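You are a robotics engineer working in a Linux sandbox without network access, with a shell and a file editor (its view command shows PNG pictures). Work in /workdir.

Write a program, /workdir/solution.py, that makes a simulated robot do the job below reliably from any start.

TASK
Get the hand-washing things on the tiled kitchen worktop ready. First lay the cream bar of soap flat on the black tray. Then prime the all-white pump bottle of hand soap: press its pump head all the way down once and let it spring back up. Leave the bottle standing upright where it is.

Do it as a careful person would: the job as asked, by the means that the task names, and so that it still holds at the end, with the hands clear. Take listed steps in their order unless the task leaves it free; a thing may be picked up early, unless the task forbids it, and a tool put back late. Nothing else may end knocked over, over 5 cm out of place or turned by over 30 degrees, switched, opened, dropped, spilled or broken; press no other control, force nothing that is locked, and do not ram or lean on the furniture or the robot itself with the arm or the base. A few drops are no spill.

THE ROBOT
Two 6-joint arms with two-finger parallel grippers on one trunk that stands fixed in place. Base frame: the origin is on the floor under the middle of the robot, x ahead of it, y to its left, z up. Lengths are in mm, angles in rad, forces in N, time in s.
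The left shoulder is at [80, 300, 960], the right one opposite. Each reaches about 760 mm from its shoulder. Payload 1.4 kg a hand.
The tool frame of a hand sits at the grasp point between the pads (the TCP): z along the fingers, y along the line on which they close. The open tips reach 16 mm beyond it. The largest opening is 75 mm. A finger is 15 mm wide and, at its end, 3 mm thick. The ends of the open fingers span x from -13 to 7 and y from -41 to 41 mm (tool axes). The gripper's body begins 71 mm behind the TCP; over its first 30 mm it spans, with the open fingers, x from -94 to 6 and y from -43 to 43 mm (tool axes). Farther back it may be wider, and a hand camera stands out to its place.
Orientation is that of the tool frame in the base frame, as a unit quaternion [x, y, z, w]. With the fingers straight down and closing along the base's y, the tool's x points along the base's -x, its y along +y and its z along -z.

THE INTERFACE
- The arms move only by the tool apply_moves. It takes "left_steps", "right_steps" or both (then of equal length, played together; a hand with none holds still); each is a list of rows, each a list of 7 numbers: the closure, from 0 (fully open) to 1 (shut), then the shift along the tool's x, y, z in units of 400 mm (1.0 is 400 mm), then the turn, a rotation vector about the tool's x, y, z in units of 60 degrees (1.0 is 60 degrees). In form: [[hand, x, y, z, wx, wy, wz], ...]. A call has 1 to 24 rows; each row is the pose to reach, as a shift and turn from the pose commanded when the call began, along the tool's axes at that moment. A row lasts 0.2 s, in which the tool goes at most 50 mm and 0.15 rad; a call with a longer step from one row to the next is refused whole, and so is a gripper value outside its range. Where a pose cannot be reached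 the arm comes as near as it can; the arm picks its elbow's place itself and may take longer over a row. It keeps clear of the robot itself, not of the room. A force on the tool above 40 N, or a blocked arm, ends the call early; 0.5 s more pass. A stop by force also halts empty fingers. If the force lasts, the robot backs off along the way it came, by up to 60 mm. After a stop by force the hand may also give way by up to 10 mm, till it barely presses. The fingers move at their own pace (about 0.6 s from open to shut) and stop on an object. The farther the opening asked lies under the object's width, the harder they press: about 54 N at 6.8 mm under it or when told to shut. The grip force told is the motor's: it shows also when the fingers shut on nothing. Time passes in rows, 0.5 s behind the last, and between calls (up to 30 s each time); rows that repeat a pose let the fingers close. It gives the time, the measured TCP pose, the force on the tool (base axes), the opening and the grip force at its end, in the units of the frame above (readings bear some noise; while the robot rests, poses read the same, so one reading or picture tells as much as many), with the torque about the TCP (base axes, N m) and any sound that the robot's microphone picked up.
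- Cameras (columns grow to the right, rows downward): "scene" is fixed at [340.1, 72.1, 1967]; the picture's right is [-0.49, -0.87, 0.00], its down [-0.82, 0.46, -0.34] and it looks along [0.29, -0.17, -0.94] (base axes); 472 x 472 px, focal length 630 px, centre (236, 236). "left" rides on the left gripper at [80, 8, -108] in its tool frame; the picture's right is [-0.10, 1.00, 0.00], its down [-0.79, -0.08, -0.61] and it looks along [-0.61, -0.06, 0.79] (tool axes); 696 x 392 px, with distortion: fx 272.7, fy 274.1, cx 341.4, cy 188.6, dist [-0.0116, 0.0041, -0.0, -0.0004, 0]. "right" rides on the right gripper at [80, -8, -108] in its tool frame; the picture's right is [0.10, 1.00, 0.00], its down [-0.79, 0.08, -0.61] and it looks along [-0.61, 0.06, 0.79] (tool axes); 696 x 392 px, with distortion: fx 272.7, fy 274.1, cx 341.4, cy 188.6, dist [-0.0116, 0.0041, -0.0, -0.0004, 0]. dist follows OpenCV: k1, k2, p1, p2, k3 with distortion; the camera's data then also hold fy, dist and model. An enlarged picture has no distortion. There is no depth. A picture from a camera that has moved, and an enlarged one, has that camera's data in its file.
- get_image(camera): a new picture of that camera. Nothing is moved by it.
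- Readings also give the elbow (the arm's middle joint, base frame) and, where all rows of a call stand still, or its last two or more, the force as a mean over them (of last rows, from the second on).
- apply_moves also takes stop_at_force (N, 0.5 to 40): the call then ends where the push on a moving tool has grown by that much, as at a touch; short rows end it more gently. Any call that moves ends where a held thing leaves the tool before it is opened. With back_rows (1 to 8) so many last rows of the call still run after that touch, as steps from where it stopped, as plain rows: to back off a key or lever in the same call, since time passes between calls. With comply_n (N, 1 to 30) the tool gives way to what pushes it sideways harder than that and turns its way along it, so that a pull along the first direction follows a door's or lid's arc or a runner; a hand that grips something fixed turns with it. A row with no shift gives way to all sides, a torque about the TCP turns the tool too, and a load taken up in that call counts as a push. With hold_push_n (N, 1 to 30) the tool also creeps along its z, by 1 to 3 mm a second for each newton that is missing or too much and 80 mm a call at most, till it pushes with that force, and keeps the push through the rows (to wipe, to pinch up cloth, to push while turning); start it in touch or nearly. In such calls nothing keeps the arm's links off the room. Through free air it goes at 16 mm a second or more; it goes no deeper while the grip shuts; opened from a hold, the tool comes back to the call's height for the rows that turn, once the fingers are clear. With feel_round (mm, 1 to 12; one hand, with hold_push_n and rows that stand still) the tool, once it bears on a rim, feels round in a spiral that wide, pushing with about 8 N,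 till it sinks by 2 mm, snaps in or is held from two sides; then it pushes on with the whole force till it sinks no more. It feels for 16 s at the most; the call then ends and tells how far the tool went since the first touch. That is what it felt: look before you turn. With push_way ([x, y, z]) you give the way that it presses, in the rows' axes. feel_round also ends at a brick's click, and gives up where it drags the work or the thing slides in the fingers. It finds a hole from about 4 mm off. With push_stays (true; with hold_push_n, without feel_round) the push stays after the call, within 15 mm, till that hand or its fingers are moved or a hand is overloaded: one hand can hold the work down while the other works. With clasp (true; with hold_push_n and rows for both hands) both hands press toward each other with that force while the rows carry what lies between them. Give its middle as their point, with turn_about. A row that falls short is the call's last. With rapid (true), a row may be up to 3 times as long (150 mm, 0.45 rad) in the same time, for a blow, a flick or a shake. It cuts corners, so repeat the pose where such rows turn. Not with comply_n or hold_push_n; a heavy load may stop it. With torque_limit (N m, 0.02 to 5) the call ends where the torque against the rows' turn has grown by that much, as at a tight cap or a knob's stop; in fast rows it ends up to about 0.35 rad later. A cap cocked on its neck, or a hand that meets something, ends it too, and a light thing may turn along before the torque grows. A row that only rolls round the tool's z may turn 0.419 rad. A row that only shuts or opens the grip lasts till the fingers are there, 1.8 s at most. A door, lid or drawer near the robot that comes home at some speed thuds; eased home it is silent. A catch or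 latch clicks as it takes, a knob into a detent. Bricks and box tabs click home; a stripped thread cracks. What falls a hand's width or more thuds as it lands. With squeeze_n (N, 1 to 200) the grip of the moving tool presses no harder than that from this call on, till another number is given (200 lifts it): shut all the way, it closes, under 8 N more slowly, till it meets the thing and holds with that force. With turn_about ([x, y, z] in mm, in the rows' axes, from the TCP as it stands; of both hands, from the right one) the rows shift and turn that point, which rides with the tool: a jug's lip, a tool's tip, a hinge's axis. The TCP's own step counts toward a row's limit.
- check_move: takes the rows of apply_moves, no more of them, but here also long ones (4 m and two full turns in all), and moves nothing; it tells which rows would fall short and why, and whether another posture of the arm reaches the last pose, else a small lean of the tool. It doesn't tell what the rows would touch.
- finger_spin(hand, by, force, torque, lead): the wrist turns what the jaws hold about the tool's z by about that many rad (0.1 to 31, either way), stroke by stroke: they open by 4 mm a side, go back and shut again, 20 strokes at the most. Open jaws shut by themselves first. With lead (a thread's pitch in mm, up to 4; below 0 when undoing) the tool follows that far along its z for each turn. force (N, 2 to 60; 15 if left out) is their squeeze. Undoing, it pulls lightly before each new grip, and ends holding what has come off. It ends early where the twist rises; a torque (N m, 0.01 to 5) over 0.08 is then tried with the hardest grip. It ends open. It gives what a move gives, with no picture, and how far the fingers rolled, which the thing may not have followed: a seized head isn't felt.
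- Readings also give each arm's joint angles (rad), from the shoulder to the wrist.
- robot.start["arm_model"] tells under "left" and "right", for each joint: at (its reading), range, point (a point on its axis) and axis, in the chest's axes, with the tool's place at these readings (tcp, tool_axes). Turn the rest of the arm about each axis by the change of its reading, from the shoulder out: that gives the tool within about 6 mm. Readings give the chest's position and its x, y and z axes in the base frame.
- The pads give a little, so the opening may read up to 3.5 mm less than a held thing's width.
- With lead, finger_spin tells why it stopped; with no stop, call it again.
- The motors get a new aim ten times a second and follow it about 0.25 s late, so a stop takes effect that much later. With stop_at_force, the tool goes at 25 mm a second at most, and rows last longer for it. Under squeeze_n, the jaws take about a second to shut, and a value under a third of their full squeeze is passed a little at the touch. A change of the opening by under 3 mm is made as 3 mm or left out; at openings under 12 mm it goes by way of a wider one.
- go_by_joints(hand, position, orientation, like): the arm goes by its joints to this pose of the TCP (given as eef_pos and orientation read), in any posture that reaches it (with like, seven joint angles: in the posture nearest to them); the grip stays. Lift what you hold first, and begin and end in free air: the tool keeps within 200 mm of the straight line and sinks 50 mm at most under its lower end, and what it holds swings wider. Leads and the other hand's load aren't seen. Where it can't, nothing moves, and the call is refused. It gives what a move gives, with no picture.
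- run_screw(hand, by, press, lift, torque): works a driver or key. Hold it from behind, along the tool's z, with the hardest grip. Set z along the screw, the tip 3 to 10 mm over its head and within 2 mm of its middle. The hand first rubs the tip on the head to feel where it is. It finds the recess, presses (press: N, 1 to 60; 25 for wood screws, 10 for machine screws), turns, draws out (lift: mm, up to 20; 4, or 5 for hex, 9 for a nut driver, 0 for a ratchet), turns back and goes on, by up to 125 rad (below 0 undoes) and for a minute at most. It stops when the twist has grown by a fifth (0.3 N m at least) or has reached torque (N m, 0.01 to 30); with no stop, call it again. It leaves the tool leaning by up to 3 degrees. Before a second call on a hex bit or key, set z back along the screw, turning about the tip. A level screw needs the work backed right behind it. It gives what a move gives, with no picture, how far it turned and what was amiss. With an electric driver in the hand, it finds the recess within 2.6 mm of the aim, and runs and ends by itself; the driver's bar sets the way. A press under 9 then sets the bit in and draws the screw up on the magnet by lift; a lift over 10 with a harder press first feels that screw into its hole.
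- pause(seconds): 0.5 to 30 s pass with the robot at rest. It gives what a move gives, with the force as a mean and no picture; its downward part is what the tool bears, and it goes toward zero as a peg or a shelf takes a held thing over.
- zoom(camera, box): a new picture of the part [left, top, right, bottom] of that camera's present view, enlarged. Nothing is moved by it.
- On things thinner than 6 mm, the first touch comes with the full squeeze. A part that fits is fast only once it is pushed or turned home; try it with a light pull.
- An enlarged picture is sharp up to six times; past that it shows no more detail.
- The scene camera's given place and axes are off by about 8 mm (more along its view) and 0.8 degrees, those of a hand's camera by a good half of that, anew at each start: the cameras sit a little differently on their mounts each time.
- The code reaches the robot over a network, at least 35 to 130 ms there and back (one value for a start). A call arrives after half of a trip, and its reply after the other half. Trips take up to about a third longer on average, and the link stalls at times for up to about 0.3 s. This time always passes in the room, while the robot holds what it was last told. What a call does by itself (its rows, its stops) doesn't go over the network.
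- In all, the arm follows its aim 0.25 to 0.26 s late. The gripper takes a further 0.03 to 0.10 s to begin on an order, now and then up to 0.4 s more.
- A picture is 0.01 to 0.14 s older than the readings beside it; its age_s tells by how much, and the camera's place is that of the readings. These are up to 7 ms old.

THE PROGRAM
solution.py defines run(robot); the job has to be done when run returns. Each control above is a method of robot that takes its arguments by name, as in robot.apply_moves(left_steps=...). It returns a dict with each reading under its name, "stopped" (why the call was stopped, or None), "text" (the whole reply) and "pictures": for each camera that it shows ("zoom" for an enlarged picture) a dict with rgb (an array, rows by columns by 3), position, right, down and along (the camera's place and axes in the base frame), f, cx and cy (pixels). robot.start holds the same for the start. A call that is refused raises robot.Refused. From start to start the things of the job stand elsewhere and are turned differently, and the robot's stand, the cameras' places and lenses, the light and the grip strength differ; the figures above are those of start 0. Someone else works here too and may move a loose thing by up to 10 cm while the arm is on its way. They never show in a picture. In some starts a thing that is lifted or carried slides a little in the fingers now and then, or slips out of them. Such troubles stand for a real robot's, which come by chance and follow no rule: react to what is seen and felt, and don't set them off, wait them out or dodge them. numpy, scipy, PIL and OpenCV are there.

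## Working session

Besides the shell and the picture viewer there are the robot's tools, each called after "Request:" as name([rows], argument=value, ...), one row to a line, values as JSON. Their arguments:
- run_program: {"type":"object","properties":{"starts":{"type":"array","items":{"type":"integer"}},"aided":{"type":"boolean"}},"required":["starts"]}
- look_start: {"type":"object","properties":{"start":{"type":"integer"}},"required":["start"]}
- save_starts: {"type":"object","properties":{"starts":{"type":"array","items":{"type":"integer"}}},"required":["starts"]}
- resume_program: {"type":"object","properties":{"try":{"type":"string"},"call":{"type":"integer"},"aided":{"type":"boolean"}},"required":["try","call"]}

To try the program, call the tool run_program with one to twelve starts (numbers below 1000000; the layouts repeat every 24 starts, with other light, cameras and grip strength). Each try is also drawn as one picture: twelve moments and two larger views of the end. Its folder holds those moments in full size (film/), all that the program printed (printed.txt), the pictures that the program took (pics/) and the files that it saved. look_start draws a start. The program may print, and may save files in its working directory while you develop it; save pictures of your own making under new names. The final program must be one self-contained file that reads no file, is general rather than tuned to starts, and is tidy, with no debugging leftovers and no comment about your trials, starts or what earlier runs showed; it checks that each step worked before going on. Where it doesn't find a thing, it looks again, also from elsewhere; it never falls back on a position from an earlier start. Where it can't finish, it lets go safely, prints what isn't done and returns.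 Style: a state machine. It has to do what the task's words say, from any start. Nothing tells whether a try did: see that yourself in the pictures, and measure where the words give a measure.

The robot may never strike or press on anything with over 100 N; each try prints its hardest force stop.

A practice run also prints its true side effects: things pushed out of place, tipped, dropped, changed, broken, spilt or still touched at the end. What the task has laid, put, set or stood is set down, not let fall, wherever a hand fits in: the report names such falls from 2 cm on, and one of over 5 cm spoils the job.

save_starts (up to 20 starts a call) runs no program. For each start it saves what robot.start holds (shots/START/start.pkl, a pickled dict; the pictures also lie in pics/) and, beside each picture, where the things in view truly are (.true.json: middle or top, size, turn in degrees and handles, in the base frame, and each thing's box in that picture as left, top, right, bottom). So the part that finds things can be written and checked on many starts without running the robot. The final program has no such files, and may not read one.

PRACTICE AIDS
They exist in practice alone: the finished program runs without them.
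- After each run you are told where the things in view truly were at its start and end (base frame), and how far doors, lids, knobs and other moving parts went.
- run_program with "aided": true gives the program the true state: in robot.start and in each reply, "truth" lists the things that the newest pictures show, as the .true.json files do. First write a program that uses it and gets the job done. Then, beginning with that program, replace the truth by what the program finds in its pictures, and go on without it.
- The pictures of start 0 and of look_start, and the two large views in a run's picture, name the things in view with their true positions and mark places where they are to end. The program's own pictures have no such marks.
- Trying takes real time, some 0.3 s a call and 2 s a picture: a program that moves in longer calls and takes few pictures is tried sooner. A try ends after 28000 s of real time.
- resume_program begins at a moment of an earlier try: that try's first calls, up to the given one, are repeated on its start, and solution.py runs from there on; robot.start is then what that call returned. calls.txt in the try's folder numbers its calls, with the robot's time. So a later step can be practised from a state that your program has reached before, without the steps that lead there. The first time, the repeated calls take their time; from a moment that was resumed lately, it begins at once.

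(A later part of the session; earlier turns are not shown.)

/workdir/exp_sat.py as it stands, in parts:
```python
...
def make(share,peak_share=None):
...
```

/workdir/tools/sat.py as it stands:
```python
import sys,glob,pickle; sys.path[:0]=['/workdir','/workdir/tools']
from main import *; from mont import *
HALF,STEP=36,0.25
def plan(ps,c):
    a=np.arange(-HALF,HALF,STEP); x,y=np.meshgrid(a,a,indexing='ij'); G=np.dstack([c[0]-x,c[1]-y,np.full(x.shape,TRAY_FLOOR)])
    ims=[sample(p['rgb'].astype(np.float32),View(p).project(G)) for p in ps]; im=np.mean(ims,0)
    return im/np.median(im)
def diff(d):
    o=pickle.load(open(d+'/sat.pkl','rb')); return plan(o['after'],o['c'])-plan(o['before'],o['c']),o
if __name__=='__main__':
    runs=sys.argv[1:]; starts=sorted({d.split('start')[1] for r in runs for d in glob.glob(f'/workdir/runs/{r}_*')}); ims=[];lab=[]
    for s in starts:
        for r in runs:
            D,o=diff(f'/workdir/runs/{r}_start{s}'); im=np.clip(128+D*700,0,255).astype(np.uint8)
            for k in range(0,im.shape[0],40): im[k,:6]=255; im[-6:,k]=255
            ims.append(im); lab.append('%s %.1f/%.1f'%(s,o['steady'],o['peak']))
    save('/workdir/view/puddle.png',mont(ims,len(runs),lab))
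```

View /workdir/view/ends.png

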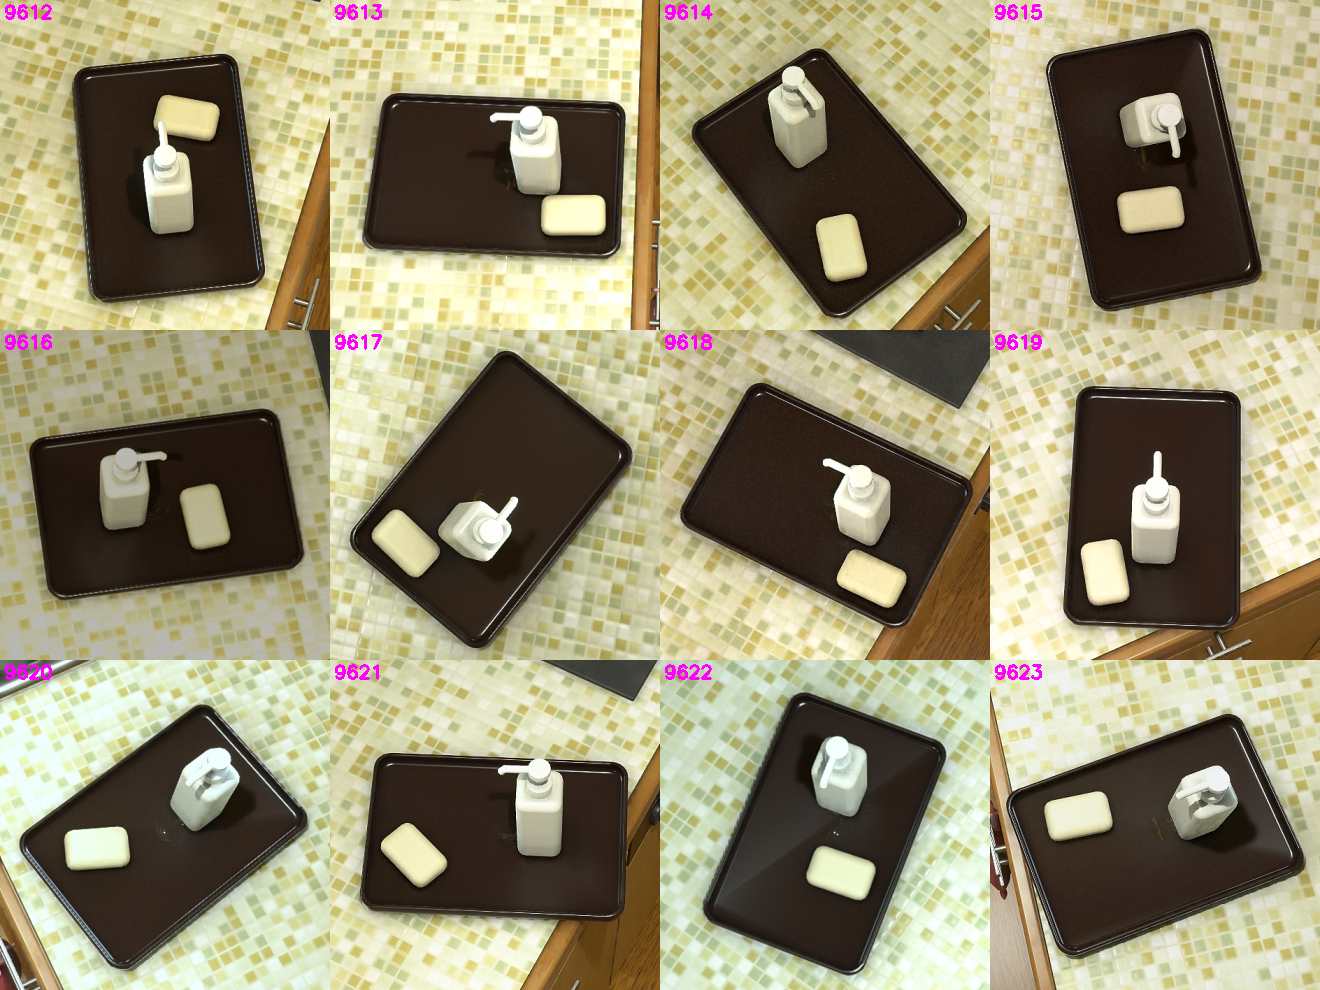

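View /workdir/view/puddle.png

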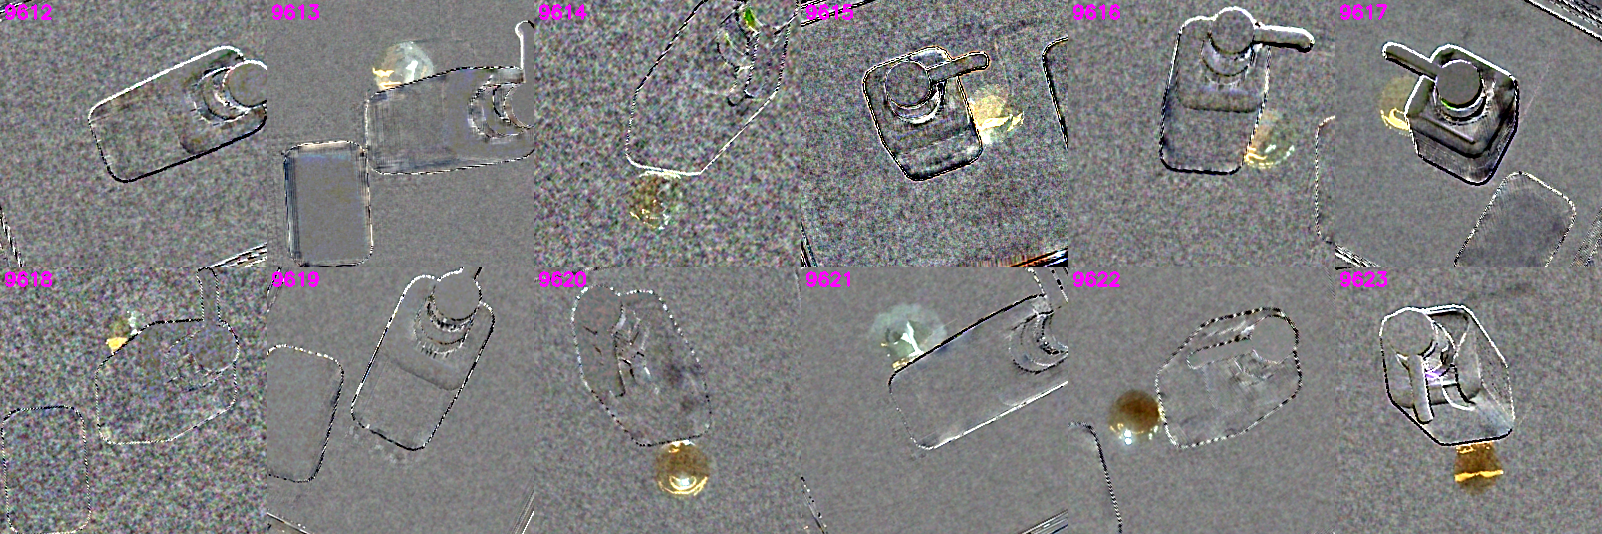

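```bash
cd /workdir && for d in $(grep -l "exp_peak\|stroke(" runs/*/solution.py | xargs -n1 dirname); do echo "== $d"; grep "^M" $d/trace.txt | cut -c1-170; done | head -150; cat tools/need.py
```

```text
== runs/030_start22
== runs/030_start3
== runs/035_start0
M 0.42x10 F 18.9 t 5.20 23  [0.9 1.3 1.  1.6]
M 0.44x10 F 19.6 t 5.20 23  [-1.2 -0.4 -0.7  1.3]
M 0.5x1 F 22.2 t 2.30 23 row 10  [-0.2 -0.4  3.7  3.3]
M   paused [ 0.8 -0.6  2.6  2.3] 1.1 [ 734. -154.  957.   -4.    0.]
M   lifted [ 0.4  0.6  4.  -3.5]
== runs/035_start14
M 0.42x10 F 21.7 t 5.30 23  [-2.1 -1.1  0.   0. ]
M 0.44x10 F 22.7 t 5.20 23  [-2.1  0.3 -0.8 -0.4]
M 0.5x1 F 25.9 t 2.30 23 row 9 ( [-1.7  4.5  4.7  3.3]
M   paused [-0.3  3.4 -0.8  2. ] 2.4 [ 748. -109.  957. -100.    0.]
M   lifted [ 0.8  2.6  2.2 -2.3]
== runs/035_start22
M 0.42x10 F 17.1 t 5.10 23  [-0.2 -0.   0.3  0.9]
M 0.44x10 F 17.9 t 5.20 23  [-0.3  0.1  1.2  0.4]
M 0.5x1 F 20.3 t 5.20 23  [-1.8 -0.3  0.7 -0.1]
M 0.53x1 F 21.5 t 2.40 23 row 9 ( [-1.4  1.9 -0.2  3.3]
M   paused [-0.5  0.6  0.1  2.6] 1.9 [ 810. -184.  959. -166.    4.]
M   lifted [-0.8  0.   2.3 -3.3]
M 0.46x10 F 18.5 t 5.20 23  [-4.4  0.   0.4 -1.7]
M 0.56x1 F 22.6 t 2.40 23 row 10  [-12.9  -6.3   0.7   2.2]
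M   paused [ -5.7  -4.4 -21.4  -1.4] -0.0 [ 810. -184.  959. -166.    4.]
M   lifted [ -9.6  -4.9 -22.7  -8.1]
M 0.5x9 F 20.9 t 2.40 23 row 10  [-18.4  -4.5   2.1   2. ]
M   paused [-9.6 -4.6  1.4  2.1] 2.3 [ 798. -188.  958. -163.    4.]
M   lifted [-12.3  -4.    3.4  -4.2]
M 0.56x7 F 22.5 t 2.50 23 row 10  [-18.8  -4.1   0.8   2.1]
M   paused [-16.8  -5.2   1.1   1.8] 2.5 [ 785. -193.  959. -166.    5.]
M   lifted [-20.4  -2.2  -4.1  -5.7]
== runs/062_start2
M 0.6x1 F 37.5 t 2.90 20 row 12  mean None [-0.6 -1.1 -2.3 -0.   1.8  2.8] [ 648. -308.  957. -167.    0.] []
M 0.6x2 F 38.2 t 2.70 21 row 11  mean None [ 1.2  0.4 -2.3  0.1  2.5  3.6] [ 649. -308.  958. -167.    1.] []
M 0.6x3 F 38.0 t 2.90 22 row 12  mean None [-3.8 -0.3 -3.7  0.1  2.   3.4] [ 652. -307.  958. -167.    2.] []
M 0.55 hold F 35.3 t 2.90 17 row 12  mean [4.27, 1.52, 34.41] [-1.6 -1.2  0.4  0.3  2.5  3.9] [ 649. -307.  957. -168.    0.] []
M 0.65 hold F 41.5 t 2.80 17 row 12  mean [0.33, -1.76, 38.92] [ 3.3 -0.5 -2.1 -0.3  2.6  4.5] [ 656. -306.  959. -168.    5.] []
== runs/062_start2420
M 0.6x1 F 24.4 t 4.60 20  mean None [-1.5 -0.3 -0.5 -0.  -0.2  0.3] [757. -18. 957. -78.   1.] []
M 0.6x2 F 24.0 t 2.90 21 row 13  mean None [-2.2  3.6  0.1  0.4  3.2 -0.1] [763. -17. 959. -78.   4.] []
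M 0.6x3 F 24.2 t 3.00 22 row 13  mean None [-11.6   0.3  -1.    0.3   2.1  -0. ] [753. -19. 958. -77.   3.] []
M 0.55 hold F 22.1 t 2.90 17 row 12  mean [-4.53, -1.45, 21.11] [1.9 3.5 3.8 0.2 4.2 0.7] [763. -16. 958. -78.   2.] []
M 0.65 hold F 25.9 t 3.00 17 row 12  mean [-5.6, -1.55, 20.91] [-1.3  2.2  7.1  0.4  3.5  0. ] [770. -15. 958. -78.   3.] []
== runs/062_start2422
M 0.6x1 F 24.6 t 4.60 20  mean None [ 0.9  0.2 -1.8 -0.   0.2  0. ] [ 805. -185.  957. -166.    0.] []
M 0.6x2 F 24.2 t 3.00 21 row 13  mean None [ 1.1  0.2  2.5 -0.   4.   0. ] [ 812. -183.  959. -167.    5.] []
M 0.6x3 F 24.5 t 3.00 22 row 12  mean None [-7.6 -0.3 -2.8  0.1  1.4  0.1] [ 803. -185.  957. -167.    1.] []
M 0.55 hold F 22.5 t 3.00 17 row 12  mean [6.53, 1.46, 22.76] [-9.4 -3.1  3.8 -0.1  3.9 -0.1] [ 806. -185.  958. -167.    1.] []
M 0.65 hold F 26.5 t 3.00 17 row 12  mean [7.19, 0.99, 28.25] [-23.2  -5.1   3.1  -0.1   4.2   0.1] [ 795. -188.  959. -166.    6.] []
== runs/063_start14
== runs/063_start15
== runs/063_start17
== runs/063_start2
== runs/063_start20
== runs/063_start22
== runs/063_start23
== runs/064_start14
M 0.4 0.6 g 0.0196 swing 41 F 20.4 28.0 rad 0.55 t 5.40  [-3.1 -0.9 -1.  -0.3 -0.7 -0.4] [ 748. -109.  957. -100.    0.]
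M 0.42 0.64 g 0.0193 swing 41 F 21.8 30.0 rad 0.58 t 5.40  [-2.3 -2.6  0.9 -0.1 -0.3 -0.3] [ 748. -108.  957. -100.    0.]
M 0.44 0.68 g 0.0193 swing 40 F 22.8 32.0 rad 0.62 t 3.30 row 14  [-0.2  4.6 -1.6  0.7  3.   3.1] [ 747. -108.  957. -100.    0.]
== runs/064_start17
M 0.4 0.6 g 0.0219 swing 20 F 18.3 27.4 rad 0.60 t 5.40  [ 0.6  1.1  1.3 -0.1  0.7  0.4] [ 761. -166.  957.  152.    0.]
M 0.42 0.64 g 0.0224 swing 19 F 18.8 28.6 rad 0.64 t 5.60  [ 0.6 -0.6  1.   0.1  0.5  0.3] [ 761. -166.  957.  152.    0.]
M 0.44 0.68 g 0.0223 swing 19 F 19.7 30.5 rad 0.68 t 3.40 row 14  [-3.3  2.8  1.1  0.7  3.2  1.1] [ 762. -165.  957.  152.    0.]
== runs/064_start2
M 0.4 0.6 g 0.0156 swing 55 F 25.0 28.0 rad 0.44 t 5.40  [ 1.6 -1.4 -0.5 -0.3  0.6  0.8] [ 648. -309.  958. -167.    1.]
M 0.42 0.64 g 0.0159 swing 54 F 25.0 30.0 rad 0.48 t 3.40 row 14  [-0.2 -0.2 -0.5  0.1  1.9  2.8] [ 648. -309.  957. -167.    0.]
M 0.44 0.68 g 0.0158 swing 55 F 25.0 32.0 rad 0.51 t 3.30 row 14  [ 0.2 -2.2  0.9 -0.4  2.6  3. ] [ 649. -308.  957. -168.    0.]
== runs/064_start20
M 0.4 0.6 g 0.0245 swing -1 F 16.3 24.5 rad 0.60 t 5.40  [-0.8 -0.  -0.9 -0.   0.7  0.4] [758. -18. 957. -78.   0.]
M 0.42 0.64 g 0.0247 swing -1 F 17.0 25.9 rad 0.64 t 5.40  [-2.1 -0.8 -0.1  0.  -0.5  0. ] [757. -18. 957. -78.   1.]
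M 0.44 0.68 g 0.0247 swing -2 F 17.8 27.6 rad 0.68 t 5.40  [-2.7  0.1 -0.4  0.3 -0.2  0.3] [756. -18. 957. -77.   1.]
== runs/064_start22
M 0.4 0.6 g 0.0244 swing 3 F 16.4 24.6 rad 0.60 t 5.40  [-0.7 -0.9  0.9 -0.1  0.1  0. ] [ 806. -185.  957. -166.    0.]
M 0.42 0.64 g 0.0246 swing 3 F 17.0 26.0 rad 0.64 t 5.40  [-0.6  0.2 -1.1  0.1  0.3 -0.1] [ 806. -185.  957. -166.    0.]
M 0.44 0.68 g 0.0244 swing 4 F 18.0 27.9 rad 0.68 t 3.30 row 14  [-2.3  1.9  5.  -0.   3.4  0. ] [ 804. -185.  957. -166.    1.]
== runs/064_start23
M 0.4 0.6 g 0.0186 swing 44 F 21.5 28.0 rad 0.52 t 3.30 row 14  [-0.1  0.4  3.4  0.2  2.2  2.1] [ 720. -138.  957.  -82.    0.]
M 0.42 0.64 g 0.0185 swing 44 F 22.7 30.0 rad 0.56 t 3.30 row 14  [2.1 1.8 3.  0.2 2.6 3. ] [ 720. -138.  957.  -82.    0.]
M 0.44 0.68 g 0.0186 swing 43 F 23.7 32.0 rad 0.59 t 3.30 row 14  [0.1 0.6 7.2 1.2 2.9 3.5] [ 719. -138.  957.  -81.    0.]
== runs/070_start4817
M no peak   steady 18.5 peak 25.0 mean None t 3.80 14 row 14  [ 760. -167.  957.  151.    0.]
M after top steady 18.6 peak 25.0 mean None t 4.00 14 row 14  [ 761. -167.  957.  151.    0.]
M no peak   steady 18.6 peak 25.0 mean None t 3.90 14 row 14  [ 761. -167.  957.  150.    0.]
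M after top steady 18.7 peak 25.0 mean None t 3.90 14 row 14  [ 762. -167.  957.  150.    0.]
M up to top steady 18.6 peak 25.0 mean None t 3.40 13 row 13  [ 765. -168.  958.  149.    2.]
== runs/070_start4820
M no peak   steady 17.0 peak 25.0 mean None t 4.00 14 row 14  [757. -18. 957. -78.   0.]
M after top steady 17.1 peak 25.0 mean None t 4.00 14 row 14  [756. -18. 958. -77.   1.]
M no peak   steady 17.1 peak 25.0 mean None t 3.90 14 row 14  [758. -17. 957. -77.   0.]
M after top steady 17.2 peak 25.0 mean None t 3.30 14 row 14  [762. -17. 957. -76.   1.]
M up to top steady 17.0 peak 25.0 mean None t 3.40 13 row 13  [759. -18. 958. -75.   2.]
== runs/070_start4822
M no peak   steady 17.1 peak 25.0 mean None t 3.90 14 row 14  [ 805. -185.  957. -166.    0.]
M after top steady 17.1 peak 25.0 mean None t 4.00 14 row 14  [ 803. -185.  957. -166.    1.]
M no peak   steady 17.0 peak 25.0 mean None t 3.90 14 row 14  [ 805. -185.  957. -166.    0.]
M after top steady 17.1 peak 25.0 mean None t 3.90 14 row 14  [ 803. -185.  957. -166.    1.]
M up to top steady 17.1 peak 25.0 mean None t 3.40 13 row 13  [ 805. -185.  958. -167.    1.]
== runs/070_start4823
M no peak   steady 21.1 peak 25.0 mean None t 3.80 14 row 14  [ 719. -138.  957.  -82.    0.]
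M after top steady 21.2 peak 25.0 mean None t 3.80 14 row 14  [ 719. -138.  957.  -82.    0.]
M no peak   steady 21.1 peak 25.0 mean None t 3.80 14 row 14  [ 719. -138.  957.  -82.    0.]
M after top steady 21.2 peak 25.0 mean None t 3.90 14 row 14  [ 719. -138.  957.  -82.    0.]
M up to top steady 21.2 peak 25.0 mean None t 3.40 13 row 13  [ 718. -138.  957.  -82.    0.]
== runs/071_start4817
M step    last 18.5 mean [-1.85, -0.12, 17.32] t 2.80 9 row 9 ( [ 760. -167.  957.  152.    0.]
M settled last 18.6 mean [-0.94, -0.08, 17.85] t 3.70 13 row 13  [ 761. -167.  957.  151.    0.]
M step    last 18.6 mean [1.95, 1.15, 17.18] t 2.90 9 row 9 ( [ 761. -168.  957.  150.    0.]
M settled last 18.6 mean [0.54, 0.06, 17.39] t 3.70 13 row 13  [ 761. -168.  957.  149.    0.]
M step    last 18.6 mean [-3.08, -0.42, 16.11] t 2.90 9 row 9 ( [ 762. -168.  957.  148.    0.]
M settled last 18.6 mean [-1.8, 0.11, 16.6] t 3.70 13 row 13  [ 762. -168.  957.  148.    0.]
M step    last 18.7 mean [-3.31, -0.68, 15.85] t 2.90 9 row 9 ( [ 762. -169.  957.  147.    0.]
M settled last 18.5 mean [0.28, -0.33, 17.04] t 3.70 13 row 13  [ 763. -169.  957.  146.    0.]
M peak    last 25.0 mean [4.21, 1.31, 21.7] t 3.40 14 row 14  [ 772. -167.  958.  150.    1.]
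M peak    last 25.0 mean [-4.26, 0.31, 19.6] t 3.40 14 row 14  [ 776. -164.  957.  146.    0.]
== runs/071_start4822
M step    last 17.1 mean [-0.93, 0.62, 15.72] t 2.90 9 row 9 ( [ 804. -185.  957. -166.    1.]
M settled last 17.0 mean [-3.49, -0.1, 16.34] t 3.70 13 row 13  [ 806. -185.  957. -166.    1.]
M step    last 17.1 mean [-0.38, -0.22, 16.33] t 3.00 9 row 9 ( [ 803. -185.  957. -166.    1.]
M settled last 17.0 mean [-0.25, 0.15, 17.92] t 3.80 13 row 13  [ 805. -185.  957. -166.    0.]
M step    last 17.1 mean [-4.81, -0.8, 15.86] t 2.90 9 row 9 ( [ 804. -185.  957. -166.    0.]
M settled last 17.0 mean [-2.63, -0.15, 16.08] t 3.70 13 row 13  [ 803. -185.  957. -166.    1.]
M step    last 17.1 mean [-0.57, 0.88, 15.93] t 2.90 9 row 9 ( [ 804. -185.  957. -166.    1.]
M settled last 17.0 mean [4.47, 1.26, 15.85] t 3.70 13 row 13  [ 804. -185.  957. -166.    0.]
M peak    last 25.0 mean [6.27, 0.38, 21.75] t 3.40 14 row 14  [ 807. -184.  958. -166.    3.]
M peak    last 25.0 mean [-1.05, -0.29, 21.22] t 3.50 14 row 14  [ 806. -185.  958. -167.    3.]
== runs/071_start4823
M step    last 21.3 mean [-0.81, 0.03, 19.76] t 2.90 9 row 9 ( [ 719. -138.  957.  -82.    0.]
M settled last 21.0 mean [-2.14, -0.51, 18.95] t 3.70 13 row 13  [ 719. -138.  957.  -82.    0.]
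M step    last 21.1 mean [-2.27, -0.77, 18.67] t 2.90 9 row 9 ( [ 720. -138.  957.  -82.    0.]
M settled last 21.3 mean [4.09, 1.04, 19.84] t 3.60 13 row 13  [ 719. -138.  957.  -82.    0.]
M step    last 21.2 mean [0.23, -0.68, 18.42] t 2.90 9 row 9 ( [ 719. -138.  957.  -82.    0.]
M settled last 21.2 mean [0.55, 0.38, 20.08] t 3.70 13 row 13  [ 718. -138.  957.  -82.    0.]
M step    last 21.2 mean [0.39, 0.11, 18.73] t 2.90 9 row 9 ( [ 718. -138.  957.  -82.    0.]
M settled last 21.2 mean [-1.97, -0.68, 19.1] t 3.60 13 row 13  [ 718. -137.  957.  -82.    0.]
M peak    last 25.0 mean [-1.17, -1.5, 21.29] t 3.40 14 row 14  [ 718. -137.  957.  -82.    0.]
M peak    last 25.0 mean [0.44, -0.51, 22.13] t 3.40 14 row 14  [ 718. -137.  957.  -82.    0.]
import sys,glob,pickle,numpy as np
np.set_printoptions(precision=1,suppress=True,linewidth=200)
for d in sorted(glob.glob(f'/workdir/runs/{sys.argv[1]}_*')):
    try: o=pickle.load(open(d+'/need.pkl','rb'))
    except Exception as e: print(d,'no data'); continue
    need=[];needF=[]
    for S in o['stairs']:
        S=S[S[:,1]>0.3]
        a=np.polyfit(S[:,1],np.abs(S[:,2])/S[:,5],1); need.append(np.polyval(a,13))
        b=np.polyfit(S[:,1],S[:,3],1); needF.append(np.polyval(b,13))
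    print(d[-4:],'dist %.0f'%o['dist'],'seen to %.1f mm'%max(S[:,1].max() for S in o['stairs']),'need(aim)',np.array(need),'need(read)',np.array(needF),'| steady %.1f'%o['steady'],'read',o['mean'] and o['mean'][2],'| depth by latch %.1f'%(13+o['control']-o['held']),(o['stop'] or 'ok')[11:18])
```

```bash
cd /workdir && cp exp_need2.py solution.py
```

```text
(no output)
```

Request:
run_program(starts=[9617,9620,9622], aided=true)

```text
start 9617: the program ran to its end; ended at 99 s after 83 calls; force stops 0; side effects: none; picture: runs/083_start9617/film.png
truly, at the start (base frame, mm): bar of soap middle [576.0, 88.0, 892.0], turned 91.0 degrees; tea tray top [783.0, -122.0, 885.0], turned -117.0 degrees; hand soap pump middle [764.0, -159.0, 1050.0], slid to -0.0 (shut 0.0, open 13.0); left burner knob middle [507.0, -480.0, 780.0], turned to 0.0 degrees (shut 0.0, open 150.0); rear burner knob middle [507.0, -480.0, 700.0], turned to -0.0 degrees (shut 0.0, open 150.0); chopstick drawer middle [702.0, -111.0, 767.0], slid to 0.0 (shut 0.0, open 400.0); hand soap bottle middle [760.0, -166.0, 957.0], turned 153.0 degrees; right sink cupboard door middle [523.0, 398.0, 505.0], turned to 0.0 degrees (shut 0.0, open 100.0); lacquer tray middle [783.0, -122.0, 889.0], turned -117.0 degrees
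truly, at the end (base frame, mm): bar of soap middle [576.0, 88.0, 892.0], turned 91.0 degrees; tea tray top [783.0, -122.0, 885.0], turned -117.0 degrees; hand soap pump middle [765.0, -159.0, 1050.0], slid to -0.0 (shut 0.0, open 13.0); hand soap bottle middle [761.0, -167.0, 957.0], turned 151.0 degrees; lacquer tray middle [783.0, -122.0, 889.0], turned -117.0 degrees; chopstick drawer middle [702.0, -111.0, 767.0], slid to 0.0 (shut 0.0, open 400.0); kettle cord middle [1195.0, -136.0, 1067.0]
truly, parts that move: hand soap pump slides from 0 (shut) to 13 (open) mm: -0 at the start, -0 to 3.6 on the way, -0 at the end; left burner knob turns from 0 (shut) to 150 (open) degrees: 0 at the start, 0 to 0 on the way, 0 at the end; rear burner knob turns from 0 (shut) to 150 (open) degrees: -0 at the start, -0 to -0 on the way, -0 at the end; chopstick drawer slides from 0 (shut) to 400 (open) mm: 0 at the start, 0 to 0 on the way, 0 at the end; right sink cupboard door turns from 0 (shut) to 100 (open) degrees: 0 at the start, 0 to 0 on the way, 0 at the end

start 9620: the program ran to its end; ended at 128 s after 93 calls; force stops 0; side effects: none; picture: runs/083_start9620/film.png
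truly, at the start (base frame, mm): bar of soap middle [691.0, 161.0, 892.0], turned 72.0 degrees; tea tray top [709.0, -28.0, 885.0], turned 12.0 degrees; hand soap pump middle [750.0, -19.0, 1050.0], slid to -0.0 (shut 0.0, open 13.0); left burner knob middle [507.0, -430.0, 780.0], turned to 0.0 degrees (shut 0.0, open 150.0); rear burner knob middle [507.0, -430.0, 700.0], turned to -0.0 degrees (shut 0.0, open 150.0); chopstick drawer middle [702.0, -61.0, 767.0], slid to 0.0 (shut 0.0, open 400.0); lacquer tray middle [709.0, -28.0, 889.0], turned 12.0 degrees; right sink cupboard door middle [523.0, 448.0, 505.0], turned to 0.0 degrees (shut 0.0, open 100.0); fish grill drawer middle [602.0, -655.0, 704.0], slid to 0.0 (shut 0.0, open 320.0)
truly, at the end (base frame, mm): bar of soap middle [691.0, 161.0, 892.0], turned 72.0 degrees; tea tray top [709.0, -28.0, 885.0], turned 12.0 degrees; hand soap pump middle [750.0, -19.0, 1050.0], slid to -0.0 (shut 0.0, open 13.0); hand soap bottle middle [758.0, -17.0, 957.0], turned -78.0 degrees; lacquer tray middle [709.0, -28.0, 889.0], turned 12.0 degrees; chopstick drawer middle [702.0, -61.0, 767.0], slid to 0.0 (shut 0.0, open 400.0); kettle cord middle [1195.0, -86.0, 1067.0]
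truly, parts that move: hand soap pump slides from 0 (shut) to 13 (open) mm: -0 at the start, -0 to 3.5 on the way, -0 at the end; left burner knob turns from 0 (shut) to 150 (open) degrees: 0 at the start, 0 to 0 on the way, 0 at the end; rear burner knob turns from 0 (shut) to 150 (open) degrees: -0 at the start, -0 to -0 on the way, -0 at the end; chopstick drawer slides from 0 (shut) to 400 (open) mm: 0 at the start, 0 to 0 on the way, 0 at the end; right sink cupboard door turns from 0 (shut) to 100 (open) degrees: 0 at the start, 0 to 0 on the way, 0 at the end; fish grill drawer slides from 0 (shut) to 320 (open) mm: 0 at the start, 0 to 0 on the way, 0 at the end

start 9622: the program ran to its end; ended at 109 s after 85 calls; force stops 0; side effects: none; picture: runs/083_start9622/film.png
truly, at the start (base frame, mm): bar of soap middle [688.0, 101.0, 892.0], turned -12.0 degrees; tea tray top [794.0, -136.0, 885.0], turned -77.0 degrees; hand soap pump middle [804.0, -177.0, 1050.0], slid to -0.0 (shut 0.0, open 13.0); left burner knob middle [507.0, -480.0, 780.0], turned to 0.0 degrees (shut 0.0, open 150.0); rear burner knob middle [507.0, -480.0, 700.0], turned to -0.0 degrees (shut 0.0, open 150.0); chopstick drawer middle [702.0, -111.0, 767.0], slid to 0.0 (shut 0.0, open 400.0); right sink cupboard door middle [523.0, 398.0, 505.0], turned to 0.0 degrees (shut 0.0, open 100.0); lacquer tray middle [794.0, -136.0, 889.0], turned -77.0 degrees; hand soap bottle middle [806.0, -185.0, 957.0], turned -166.0 degrees
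truly, at the end (base frame, mm): bar of soap middle [688.0, 101.0, 892.0], turned -12.0 degrees; tea tray top [794.0, -136.0, 885.0], turned -76.0 degrees; hand soap pump middle [803.0, -177.0, 1050.0], slid to -0.0 (shut 0.0, open 13.0); hand soap bottle middle [805.0, -185.0, 957.0], turned -166.0 degrees; lacquer tray middle [794.0, -136.0, 889.0], turned -76.0 degrees; chopstick drawer middle [702.0, -111.0, 767.0], slid to 0.0 (shut 0.0, open 400.0); kettle plug middle [1161.0, -100.0, 985.0], turned -90.0 degrees; kettle cord middle [1195.0, -136.0, 1067.0]
truly, parts that move: hand soap pump slides from 0 (shut) to 13 (open) mm: -0 at the start, -0 to 3.7 on the way, -0 at the end; left burner knob turns from 0 (shut) to 150 (open) degrees: 0 at the start, 0 to 0 on the way, 0 at the end; rear burner knob turns from 0 (shut) to 150 (open) degrees: -0 at the start, -0 to -0 on the way, -0 at the end; chopstick drawer slides from 0 (shut) to 400 (open) mm: 0 at the start, 0 to 0 on the way, 0 at the end; right sink cupboard door turns from 0 (shut) to 100 (open) degrees: 0 at the start, 0 to 0 on the way, 0 at the end; fish grill drawer slides from 0 (shut) to 320 (open) mm: 0 at the start, 0 to 0 on the way, 0 at the end
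```

```bash
cd /workdir && cp solution_v2.py solution.py; python3 tools/need.py 083; python3 tools/need.py 076
```

```text
9617 dist 744 seen to 3.5 mm need(aim) [25. 21.] need(read) [12.  25.9] | steady 18.3 read 17.91 | depth by latch 13.0 row 13 
9620 dist 746 seen to 3.5 mm need(aim) [18.2 16. ] need(read) [25.  16.2] | steady 16.9 read 17.95 | depth by latch 13.0 row 13 
9622 dist 762 seen to 3.7 mm need(aim) [17.5 24. ] need(read) [26.6 14.7] | steady 17.1 read 16.74 | depth by latch 13.0 row 13 
7214 dist 750 seen to 5.8 mm need(aim) [16.4 15.4] need(read) [13.9 17.9] | steady 20.5 read 18.52 | depth by latch 13.0 row 13 
7215 dist 727 seen to 5.8 mm need(aim) [19.4 19.1] need(read) [17.3 17.8] | steady 21.5 read 20.19 | depth by latch 13.0 row 13 
7216 dist 705 seen to 5.6 mm need(aim) [19.9 17.5] need(read) [20.1 16.4] | steady 21.0 read 20.06 | depth by latch 13.0 row 13 
7217 dist 749 seen to 2.6 mm need(aim) [20.7 19.7] need(read) [13.8 26.1] | steady 18.5 read 18.44 | depth by latch 13.0 row 13 
7218 dist 567 seen to 5.2 mm need(aim) [21.9 22.3] need(read) [21.1 20.8] | steady 25.0 read 21.25 | depth by latch 13.0 row 13 
7219 dist 627 seen to 5.3 mm need(aim) [18.2 18.5] need(read) [21.1 20.9] | steady 23.1 read 21.52 | depth by latch 13.0 row 13 
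7220 dist 765 seen to 2.9 mm need(aim) [13.6 17.4] need(read) [26.1 19.6] | steady 17.0 read 15.85 | depth by latch 13.0 row 13 
7221 dist 555 seen to 5.9 mm need(aim) [17.7 17. ] need(read) [17.  16.7] | steady 23.7 read 21.56 | depth by latch 13.0 row 13 
7222 dist 795 seen to 4.1 mm need(aim) [16.6 18.3] need(read) [19.1 20.4] | steady 17.2 read 17.11 | depth by latch 13.0 row 13 
7223 dist 692 seen to 6.0 mm need(aim) [16.8 16.3] need(read) [18.4 12.9] | steady 21.6 read 19.75 | depth by latch 13.0 row 13 
```

```bash
cd /workdir && cat > solution.py <<'EOF'
import sys
sys.path.insert(0,'/workdir')
import exp_sat
def run(robot):
    exp_sat.make(0.7)(robot)
EOF
```

```text
(no output)
```

Request:
run_program(starts=[9617,9622], aided=true)

```text
start 9617: the program ran to its end; ended at 70 s after 69 calls; force stops 0; side effects: none; picture: runs/084_start9617/film.png
truly, at the start (base frame, mm): bar of soap middle [576.0, 88.0, 892.0], turned 91.0 degrees; tea tray top [783.0, -122.0, 885.0], turned -117.0 degrees; hand soap pump middle [764.0, -159.0, 1050.0], slid to -0.0 (shut 0.0, open 13.0); left burner knob middle [507.0, -480.0, 780.0], turned to 0.0 degrees (shut 0.0, open 150.0); rear burner knob middle [507.0, -480.0, 700.0], turned to -0.0 degrees (shut 0.0, open 150.0); chopstick drawer middle [702.0, -111.0, 767.0], slid to 0.0 (shut 0.0, open 400.0); hand soap bottle middle [760.0, -166.0, 957.0], turned 153.0 degrees; right sink cupboard door middle [523.0, 398.0, 505.0], turned to 0.0 degrees (shut 0.0, open 100.0); lacquer tray middle [783.0, -122.0, 889.0], turned -117.0 degrees
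truly, at the end (base frame, mm): bar of soap middle [560.0, 13.0, 892.0], turned 91.0 degrees; tea tray top [783.0, -122.0, 885.0], turned -117.0 degrees; hand soap pump middle [764.0, -159.0, 1050.0], slid to -0.0 (shut 0.0, open 13.0); left burner knob middle [507.0, -480.0, 780.0], turned to 0.0 degrees (shut 0.0, open 150.0); rear burner knob middle [507.0, -480.0, 700.0], turned to -0.0 degrees (shut 0.0, open 150.0); hand soap bottle middle [760.0, -167.0, 957.0], turned 153.0 degrees
truly, parts that move: hand soap pump slides from 0 (shut) to 13 (open) mm: -0 at the start, -0 to 1 on the way, -0 at the end; left burner knob turns from 0 (shut) to 150 (open) degrees: 0 at the start, 0 to 0 on the way, 0 at the end; rear burner knob turns from 0 (shut) to 150 (open) degrees: -0 at the start, -0 to -0 on the way, -0 at the end; chopstick drawer slides from 0 (shut) to 400 (open) mm: 0 at the start, 0 to 0 on the way, 0 at the end; right sink cupboard door turns from 0 (shut) to 100 (open) degrees: 0 at the start, 0 to 0 on the way, 0 at the end
steady 12.8 peak 17.5 None

start 9622: the program ran to its end; ended at 72 s after 68 calls; force stops 0; side effects: none; picture: runs/084_start9622/film.png
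truly, at the start (base frame, mm): bar of soap middle [688.0, 101.0, 892.0], turned -12.0 degrees; tea tray top [794.0, -136.0, 885.0], turned -77.0 degrees; hand soap pump middle [804.0, -177.0, 1050.0], slid to -0.0 (shut 0.0, open 13.0); left burner knob middle [507.0, -480.0, 780.0], turned to 0.0 degrees (shut 0.0, open 150.0); rear burner knob middle [507.0, -480.0, 700.0], turned to -0.0 degrees (shut 0.0, open 150.0); chopstick drawer middle [702.0, -111.0, 767.0], slid to 0.0 (shut 0.0, open 400.0); right sink cupboard door middle [523.0, 398.0, 505.0], turned to 0.0 degrees (shut 0.0, open 100.0); lacquer tray middle [794.0, -136.0, 889.0], turned -77.0 degrees; hand soap bottle middle [806.0, -185.0, 957.0], turned -166.0 degrees
truly, at the end (base frame, mm): bar of soap middle [688.0, 101.0, 892.0], turned -12.0 degrees; tea tray top [794.0, -136.0, 885.0], turned -77.0 degrees; hand soap pump middle [804.0, -177.0, 1050.0], slid to -0.0 (shut 0.0, open 13.0); left burner knob middle [507.0, -480.0, 780.0], turned to 0.0 degrees (shut 0.0, open 150.0); rear burner knob middle [507.0, -480.0, 700.0], turned to -0.0 degrees (shut 0.0, open 150.0)
truly, parts that move: hand soap pump slides from 0 (shut) to 13 (open) mm: -0 at the start, -0 to 1.1 on the way, -0 at the end; left burner knob turns from 0 (shut) to 150 (open) degrees: 0 at the start, 0 to 0 on the way, 0 at the end; rear burner knob turns from 0 (shut) to 150 (open) degrees: -0 at the start, -0 to -0 on the way, -0 at the end; chopstick drawer slides from 0 (shut) to 400 (open) mm: 0 at the start, 0 to 0 on the way, 0 at the end; right sink cupboard door turns from 0 (shut) to 100 (open) degrees: 0 at the start, 0 to 0 on the way, 0 at the end; fish grill drawer slides from 0 (shut) to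 320 (open) mm: 0 at the start, 0 to 0 on the way, 0 at the end
steady 11.9 peak 17.5 None
```

```bash
cd /workdir && sed -i 's/make(0.7)/make(0.85)/' solution.py
```

```text
(no output)
```

Request:
run_program(starts=[9617,9622], aided=true)

```text
start 9617: the program ran to its end; ended at 71 s after 70 calls; force stops 0; side effects: none; picture: runs/085_start9617/film.png
truly, at the start (base frame, mm): bar of soap middle [576.0, 88.0, 892.0], turned 91.0 degrees; tea tray top [783.0, -122.0, 885.0], turned -117.0 degrees; hand soap pump middle [764.0, -159.0, 1050.0], slid to -0.0 (shut 0.0, open 13.0); left burner knob middle [507.0, -480.0, 780.0], turned to 0.0 degrees (shut 0.0, open 150.0); rear burner knob middle [507.0, -480.0, 700.0], turned to -0.0 degrees (shut 0.0, open 150.0); chopstick drawer middle [702.0, -111.0, 767.0], slid to 0.0 (shut 0.0, open 400.0); hand soap bottle middle [760.0, -166.0, 957.0], turned 153.0 degrees; right sink cupboard door middle [523.0, 398.0, 505.0], turned to 0.0 degrees (shut 0.0, open 100.0); lacquer tray middle [783.0, -122.0, 889.0], turned -117.0 degrees
truly, at the end (base frame, mm): bar of soap middle [576.0, 88.0, 892.0], turned 91.0 degrees; tea tray top [783.0, -122.0, 885.0], turned -117.0 degrees; hand soap pump middle [764.0, -159.0, 1050.0], slid to -0.0 (shut 0.0, open 13.0); left burner knob middle [507.0, -480.0, 780.0], turned to 0.0 degrees (shut 0.0, open 150.0); rear burner knob middle [507.0, -480.0, 700.0], turned to -0.0 degrees (shut 0.0, open 150.0); hand soap bottle middle [760.0, -166.0, 957.0], turned 153.0 degrees
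truly, parts that move: hand soap pump slides from 0 (shut) to 13 (open) mm: -0 at the start, -0 to 1.2 on the way, -0 at the end; left burner knob turns from 0 (shut) to 150 (open) degrees: 0 at the start, 0 to 0 on the way, 0 at the end; rear burner knob turns from 0 (shut) to 150 (open) degrees: -0 at the start, -0 to -0 on the way, -0 at the end; chopstick drawer slides from 0 (shut) to 400 (open) mm: 0 at the start, 0 to 0 on the way, 0 at the end; right sink cupboard door turns from 0 (shut) to 100 (open) degrees: 0 at the start, 0 to 0 on the way, 0 at the end
steady 15.7 peak 21.2 None

start 9622: the program ran to its end; ended at 88 s after 78 calls; force stops 0; side effects: none; picture: runs/085_start9622/film.png
truly, at the start (base frame, mm): bar of soap middle [688.0, 101.0, 892.0], turned -12.0 degrees; tea tray top [794.0, -136.0, 885.0], turned -77.0 degrees; hand soap pump middle [804.0, -177.0, 1050.0], slid to -0.0 (shut 0.0, open 13.0); left burner knob middle [507.0, -480.0, 780.0], turned to 0.0 degrees (shut 0.0, open 150.0); rear burner knob middle [507.0, -480.0, 700.0], turned to -0.0 degrees (shut 0.0, open 150.0); chopstick drawer middle [702.0, -111.0, 767.0], slid to 0.0 (shut 0.0, open 400.0); right sink cupboard door middle [523.0, 398.0, 505.0], turned to 0.0 degrees (shut 0.0, open 100.0); lacquer tray middle [794.0, -136.0, 889.0], turned -77.0 degrees; hand soap bottle middle [806.0, -185.0, 957.0], turned -166.0 degrees
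truly, at the end (base frame, mm): bar of soap middle [688.0, 101.0, 892.0], turned -12.0 degrees; tea tray top [794.0, -136.0, 885.0], turned -77.0 degrees; hand soap pump middle [804.0, -177.0, 1050.0], slid to -0.0 (shut 0.0, open 13.0); left burner knob middle [507.0, -480.0, 780.0], turned to 0.0 degrees (shut 0.0, open 150.0); rear burner knob middle [507.0, -480.0, 700.0], turned to -0.0 degrees (shut 0.0, open 150.0)
truly, parts that move: hand soap pump slides from 0 (shut) to 13 (open) mm: -0 at the start, -0 to 1.2 on the way, -0 at the end; left burner knob turns from 0 (shut) to 150 (open) degrees: 0 at the start, 0 to 0 on the way, 0 at the end; rear burner knob turns from 0 (shut) to 150 (open) degrees: -0 at the start, -0 to -0 on the way, -0 at the end; chopstick drawer slides from 0 (shut) to 400 (open) mm: 0 at the start, 0 to 0 on the way, 0 at the end; right sink cupboard door turns from 0 (shut) to 100 (open) degrees: 0 at the start, 0 to 0 on the way, 0 at the end; fish grill drawer slides from 0 (shut) to 320 (open) mm: 0 at the start, 0 to 0 on the way, 0 at the end
steady 14.5 peak 21.2 None
```

```bash
cd /workdir && sed -i 's/make(0.85)/make(1.0)/' solution.py
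```

```text
(no output)
```

Request:
run_program(starts=[9617,9622], aided=true)

```text
start 9617: the program ran to its end; ended at 70 s after 69 calls; force stops 0; side effects: none; picture: runs/086_start9617/film.png
truly, at the start (base frame, mm): bar of soap middle [576.0, 88.0, 892.0], turned 91.0 degrees; tea tray top [783.0, -122.0, 885.0], turned -117.0 degrees; hand soap pump middle [764.0, -159.0, 1050.0], slid to -0.0 (shut 0.0, open 13.0); left burner knob middle [507.0, -480.0, 780.0], turned to 0.0 degrees (shut 0.0, open 150.0); rear burner knob middle [507.0, -480.0, 700.0], turned to -0.0 degrees (shut 0.0, open 150.0); chopstick drawer middle [702.0, -111.0, 767.0], slid to 0.0 (shut 0.0, open 400.0); hand soap bottle middle [760.0, -166.0, 957.0], turned 153.0 degrees; right sink cupboard door middle [523.0, 398.0, 505.0], turned to 0.0 degrees (shut 0.0, open 100.0); lacquer tray middle [783.0, -122.0, 889.0], turned -117.0 degrees
truly, at the end (base frame, mm): bar of soap middle [576.0, 88.0, 892.0], turned 91.0 degrees; tea tray top [783.0, -122.0, 885.0], turned -117.0 degrees; hand soap pump middle [764.0, -160.0, 1050.0], slid to -0.0 (shut 0.0, open 13.0); left burner knob middle [507.0, -480.0, 780.0], turned to 0.0 degrees (shut 0.0, open 150.0); rear burner knob middle [507.0, -480.0, 700.0], turned to -0.0 degrees (shut 0.0, open 150.0); hand soap bottle middle [761.0, -167.0, 957.0], turned 153.0 degrees
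truly, parts that move: hand soap pump slides from 0 (shut) to 13 (open) mm: -0 at the start, -0 to 1.3 on the way, -0 at the end; left burner knob turns from 0 (shut) to 150 (open) degrees: 0 at the start, 0 to 0 on the way, 0 at the end; rear burner knob turns from 0 (shut) to 150 (open) degrees: -0 at the start, -0 to -0 on the way, -0 at the end; chopstick drawer slides from 0 (shut) to 400 (open) mm: 0 at the start, 0 to 0 on the way, 0 at the end; right sink cupboard door turns from 0 (shut) to 100 (open) degrees: 0 at the start, 0 to 0 on the way, 0 at the end
steady 18.2 peak 25.0 None

start 9622: the program ran to its end; ended at 74 s after 70 calls; force stops 0; side effects: none; picture: runs/086_start9622/film.png
truly, at the start (base frame, mm): bar of soap middle [688.0, 101.0, 892.0], turned -12.0 degrees; tea tray top [794.0, -136.0, 885.0], turned -77.0 degrees; hand soap pump middle [804.0, -177.0, 1050.0], slid to -0.0 (shut 0.0, open 13.0); left burner knob middle [507.0, -480.0, 780.0], turned to 0.0 degrees (shut 0.0, open 150.0); rear burner knob middle [507.0, -480.0, 700.0], turned to -0.0 degrees (shut 0.0, open 150.0); chopstick drawer middle [702.0, -111.0, 767.0], slid to 0.0 (shut 0.0, open 400.0); right sink cupboard door middle [523.0, 398.0, 505.0], turned to 0.0 degrees (shut 0.0, open 100.0); lacquer tray middle [794.0, -136.0, 889.0], turned -77.0 degrees; hand soap bottle middle [806.0, -185.0, 957.0], turned -166.0 degrees
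truly, at the end (base frame, mm): bar of soap middle [688.0, 101.0, 892.0], turned -12.0 degrees; tea tray top [794.0, -136.0, 885.0], turned -77.0 degrees; hand soap pump middle [804.0, -177.0, 1050.0], slid to -0.0 (shut 0.0, open 13.0); left burner knob middle [507.0, -480.0, 780.0], turned to 0.0 degrees (shut 0.0, open 150.0); rear burner knob middle [507.0, -480.0, 700.0], turned to -0.0 degrees (shut 0.0, open 150.0)
truly, parts that move: hand soap pump slides from 0 (shut) to 13 (open) mm: -0 at the start, -0 to 1.3 on the way, -0 at the end; left burner knob turns from 0 (shut) to 150 (open) degrees: 0 at the start, 0 to 0 on the way, 0 at the end; rear burner knob turns from 0 (shut) to 150 (open) degrees: -0 at the start, -0 to -0 on the way, -0 at the end; chopstick drawer slides from 0 (shut) to 400 (open) mm: 0 at the start, 0 to 0 on the way, 0 at the end; right sink cupboard door turns from 0 (shut) to 100 (open) degrees: 0 at the start, 0 to 0 on the way, 0 at the end; fish grill drawer slides from 0 (shut) to 320 (open) mm: 0 at the start, 0 to 0 on the way, 0 at the end
steady 17.2 peak 25.0 None
```

```bash
cd /workdir && sed -i 's/make(1.0)/make(1.12)/' solution.py
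```

```text
(no output)
```

Request:
run_program(starts=[9617,9622], aided=true)

```text
start 9617: the program ran to its end; ended at 75 s after 72 calls; force stops 0; side effects: none; picture: runs/087_start9617/film.png
truly, at the start (base frame, mm): bar of soap middle [576.0, 88.0, 892.0], turned 91.0 degrees; tea tray top [783.0, -122.0, 885.0], turned -117.0 degrees; hand soap pump middle [764.0, -159.0, 1050.0], slid to -0.0 (shut 0.0, open 13.0); left burner knob middle [507.0, -480.0, 780.0], turned to 0.0 degrees (shut 0.0, open 150.0); rear burner knob middle [507.0, -480.0, 700.0], turned to -0.0 degrees (shut 0.0, open 150.0); chopstick drawer middle [702.0, -111.0, 767.0], slid to 0.0 (shut 0.0, open 400.0); hand soap bottle middle [760.0, -166.0, 957.0], turned 153.0 degrees; right sink cupboard door middle [523.0, 398.0, 505.0], turned to 0.0 degrees (shut 0.0, open 100.0); lacquer tray middle [783.0, -122.0, 889.0], turned -117.0 degrees
truly, at the end (base frame, mm): bar of soap middle [576.0, 88.0, 892.0], turned 91.0 degrees; tea tray top [783.0, -122.0, 885.0], turned -117.0 degrees; hand soap pump middle [765.0, -160.0, 1050.0], slid to -0.0 (shut 0.0, open 13.0); left burner knob middle [507.0, -480.0, 780.0], turned to 0.0 degrees (shut 0.0, open 150.0); rear burner knob middle [507.0, -480.0, 700.0], turned to -0.0 degrees (shut 0.0, open 150.0); hand soap bottle middle [761.0, -167.0, 957.0], turned 152.0 degrees
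truly, parts that move: hand soap pump slides from 0 (shut) to 13 (open) mm: -0 at the start, -0 to 3.4 on the way, -0 at the end; left burner knob turns from 0 (shut) to 150 (open) degrees: 0 at the start, 0 to 0 on the way, 0 at the end; rear burner knob turns from 0 (shut) to 150 (open) degrees: -0 at the start, -0 to -0 on the way, -0 at the end; chopstick drawer slides from 0 (shut) to 400 (open) mm: 0 at the start, 0 to 0 on the way, 0 at the end; right sink cupboard door turns from 0 (shut) to 100 (open) degrees: 0 at the start, 0 to 0 on the way, 0 at the end
steady 20.4 peak 28.0 stopped in row 14 (right hand): the arm was blocked (hand on something outside); the commanded pose is now the measured one

start 9622: the program ran to its end; ended at 79 s after 72 calls; force stops 0; side effects: none; picture: runs/087_start9622/film.png
truly, at the start (base frame, mm): bar of soap middle [688.0, 101.0, 892.0], turned -12.0 degrees; tea tray top [794.0, -136.0, 885.0], turned -77.0 degrees; hand soap pump middle [804.0, -177.0, 1050.0], slid to -0.0 (shut 0.0, open 13.0); left burner knob middle [507.0, -480.0, 780.0], turned to 0.0 degrees (shut 0.0, open 150.0); rear burner knob middle [507.0, -480.0, 700.0], turned to -0.0 degrees (shut 0.0, open 150.0); chopstick drawer middle [702.0, -111.0, 767.0], slid to 0.0 (shut 0.0, open 400.0); right sink cupboard door middle [523.0, 398.0, 505.0], turned to 0.0 degrees (shut 0.0, open 100.0); lacquer tray middle [794.0, -136.0, 889.0], turned -77.0 degrees; hand soap bottle middle [806.0, -185.0, 957.0], turned -166.0 degrees
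truly, at the end (base frame, mm): bar of soap middle [688.0, 101.0, 892.0], turned -12.0 degrees; tea tray top [794.0, -136.0, 885.0], turned -77.0 degrees; hand soap pump middle [803.0, -177.0, 1050.0], slid to -0.0 (shut 0.0, open 13.0); left burner knob middle [507.0, -480.0, 780.0], turned to 0.0 degrees (shut 0.0, open 150.0); rear burner knob middle [507.0, -480.0, 700.0], turned to -0.0 degrees (shut 0.0, open 150.0)
truly, parts that move: hand soap pump slides from 0 (shut) to 13 (open) mm: -0 at the start, -0 to 3.1 on the way, -0 at the end; left burner knob turns from 0 (shut) to 150 (open) degrees: 0 at the start, 0 to 0 on the way, 0 at the end; rear burner knob turns from 0 (shut) to 150 (open) degrees: -0 at the start, -0 to -0 on the way, -0 at the end; chopstick drawer slides from 0 (shut) to 400 (open) mm: 0 at the start, 0 to 0 on the way, 0 at the end; right sink cupboard door turns from 0 (shut) to 100 (open) degrees: 0 at the start, 0 to 0 on the way, 0 at the end; fish grill drawer slides from 0 (shut) to 320 (open) mm: 0 at the start, 0 to 0 on the way, 0 at the end
steady 19.1 peak 28.0 stopped in row 14 (right hand): the arm was blocked (hand on something outside); the commanded pose is now the measured one
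```

```bash
cd /workdir && cp solution_v2.py solution.py && python3 tools/sat.py 084 085 086 087
```

```text
(no output)
```

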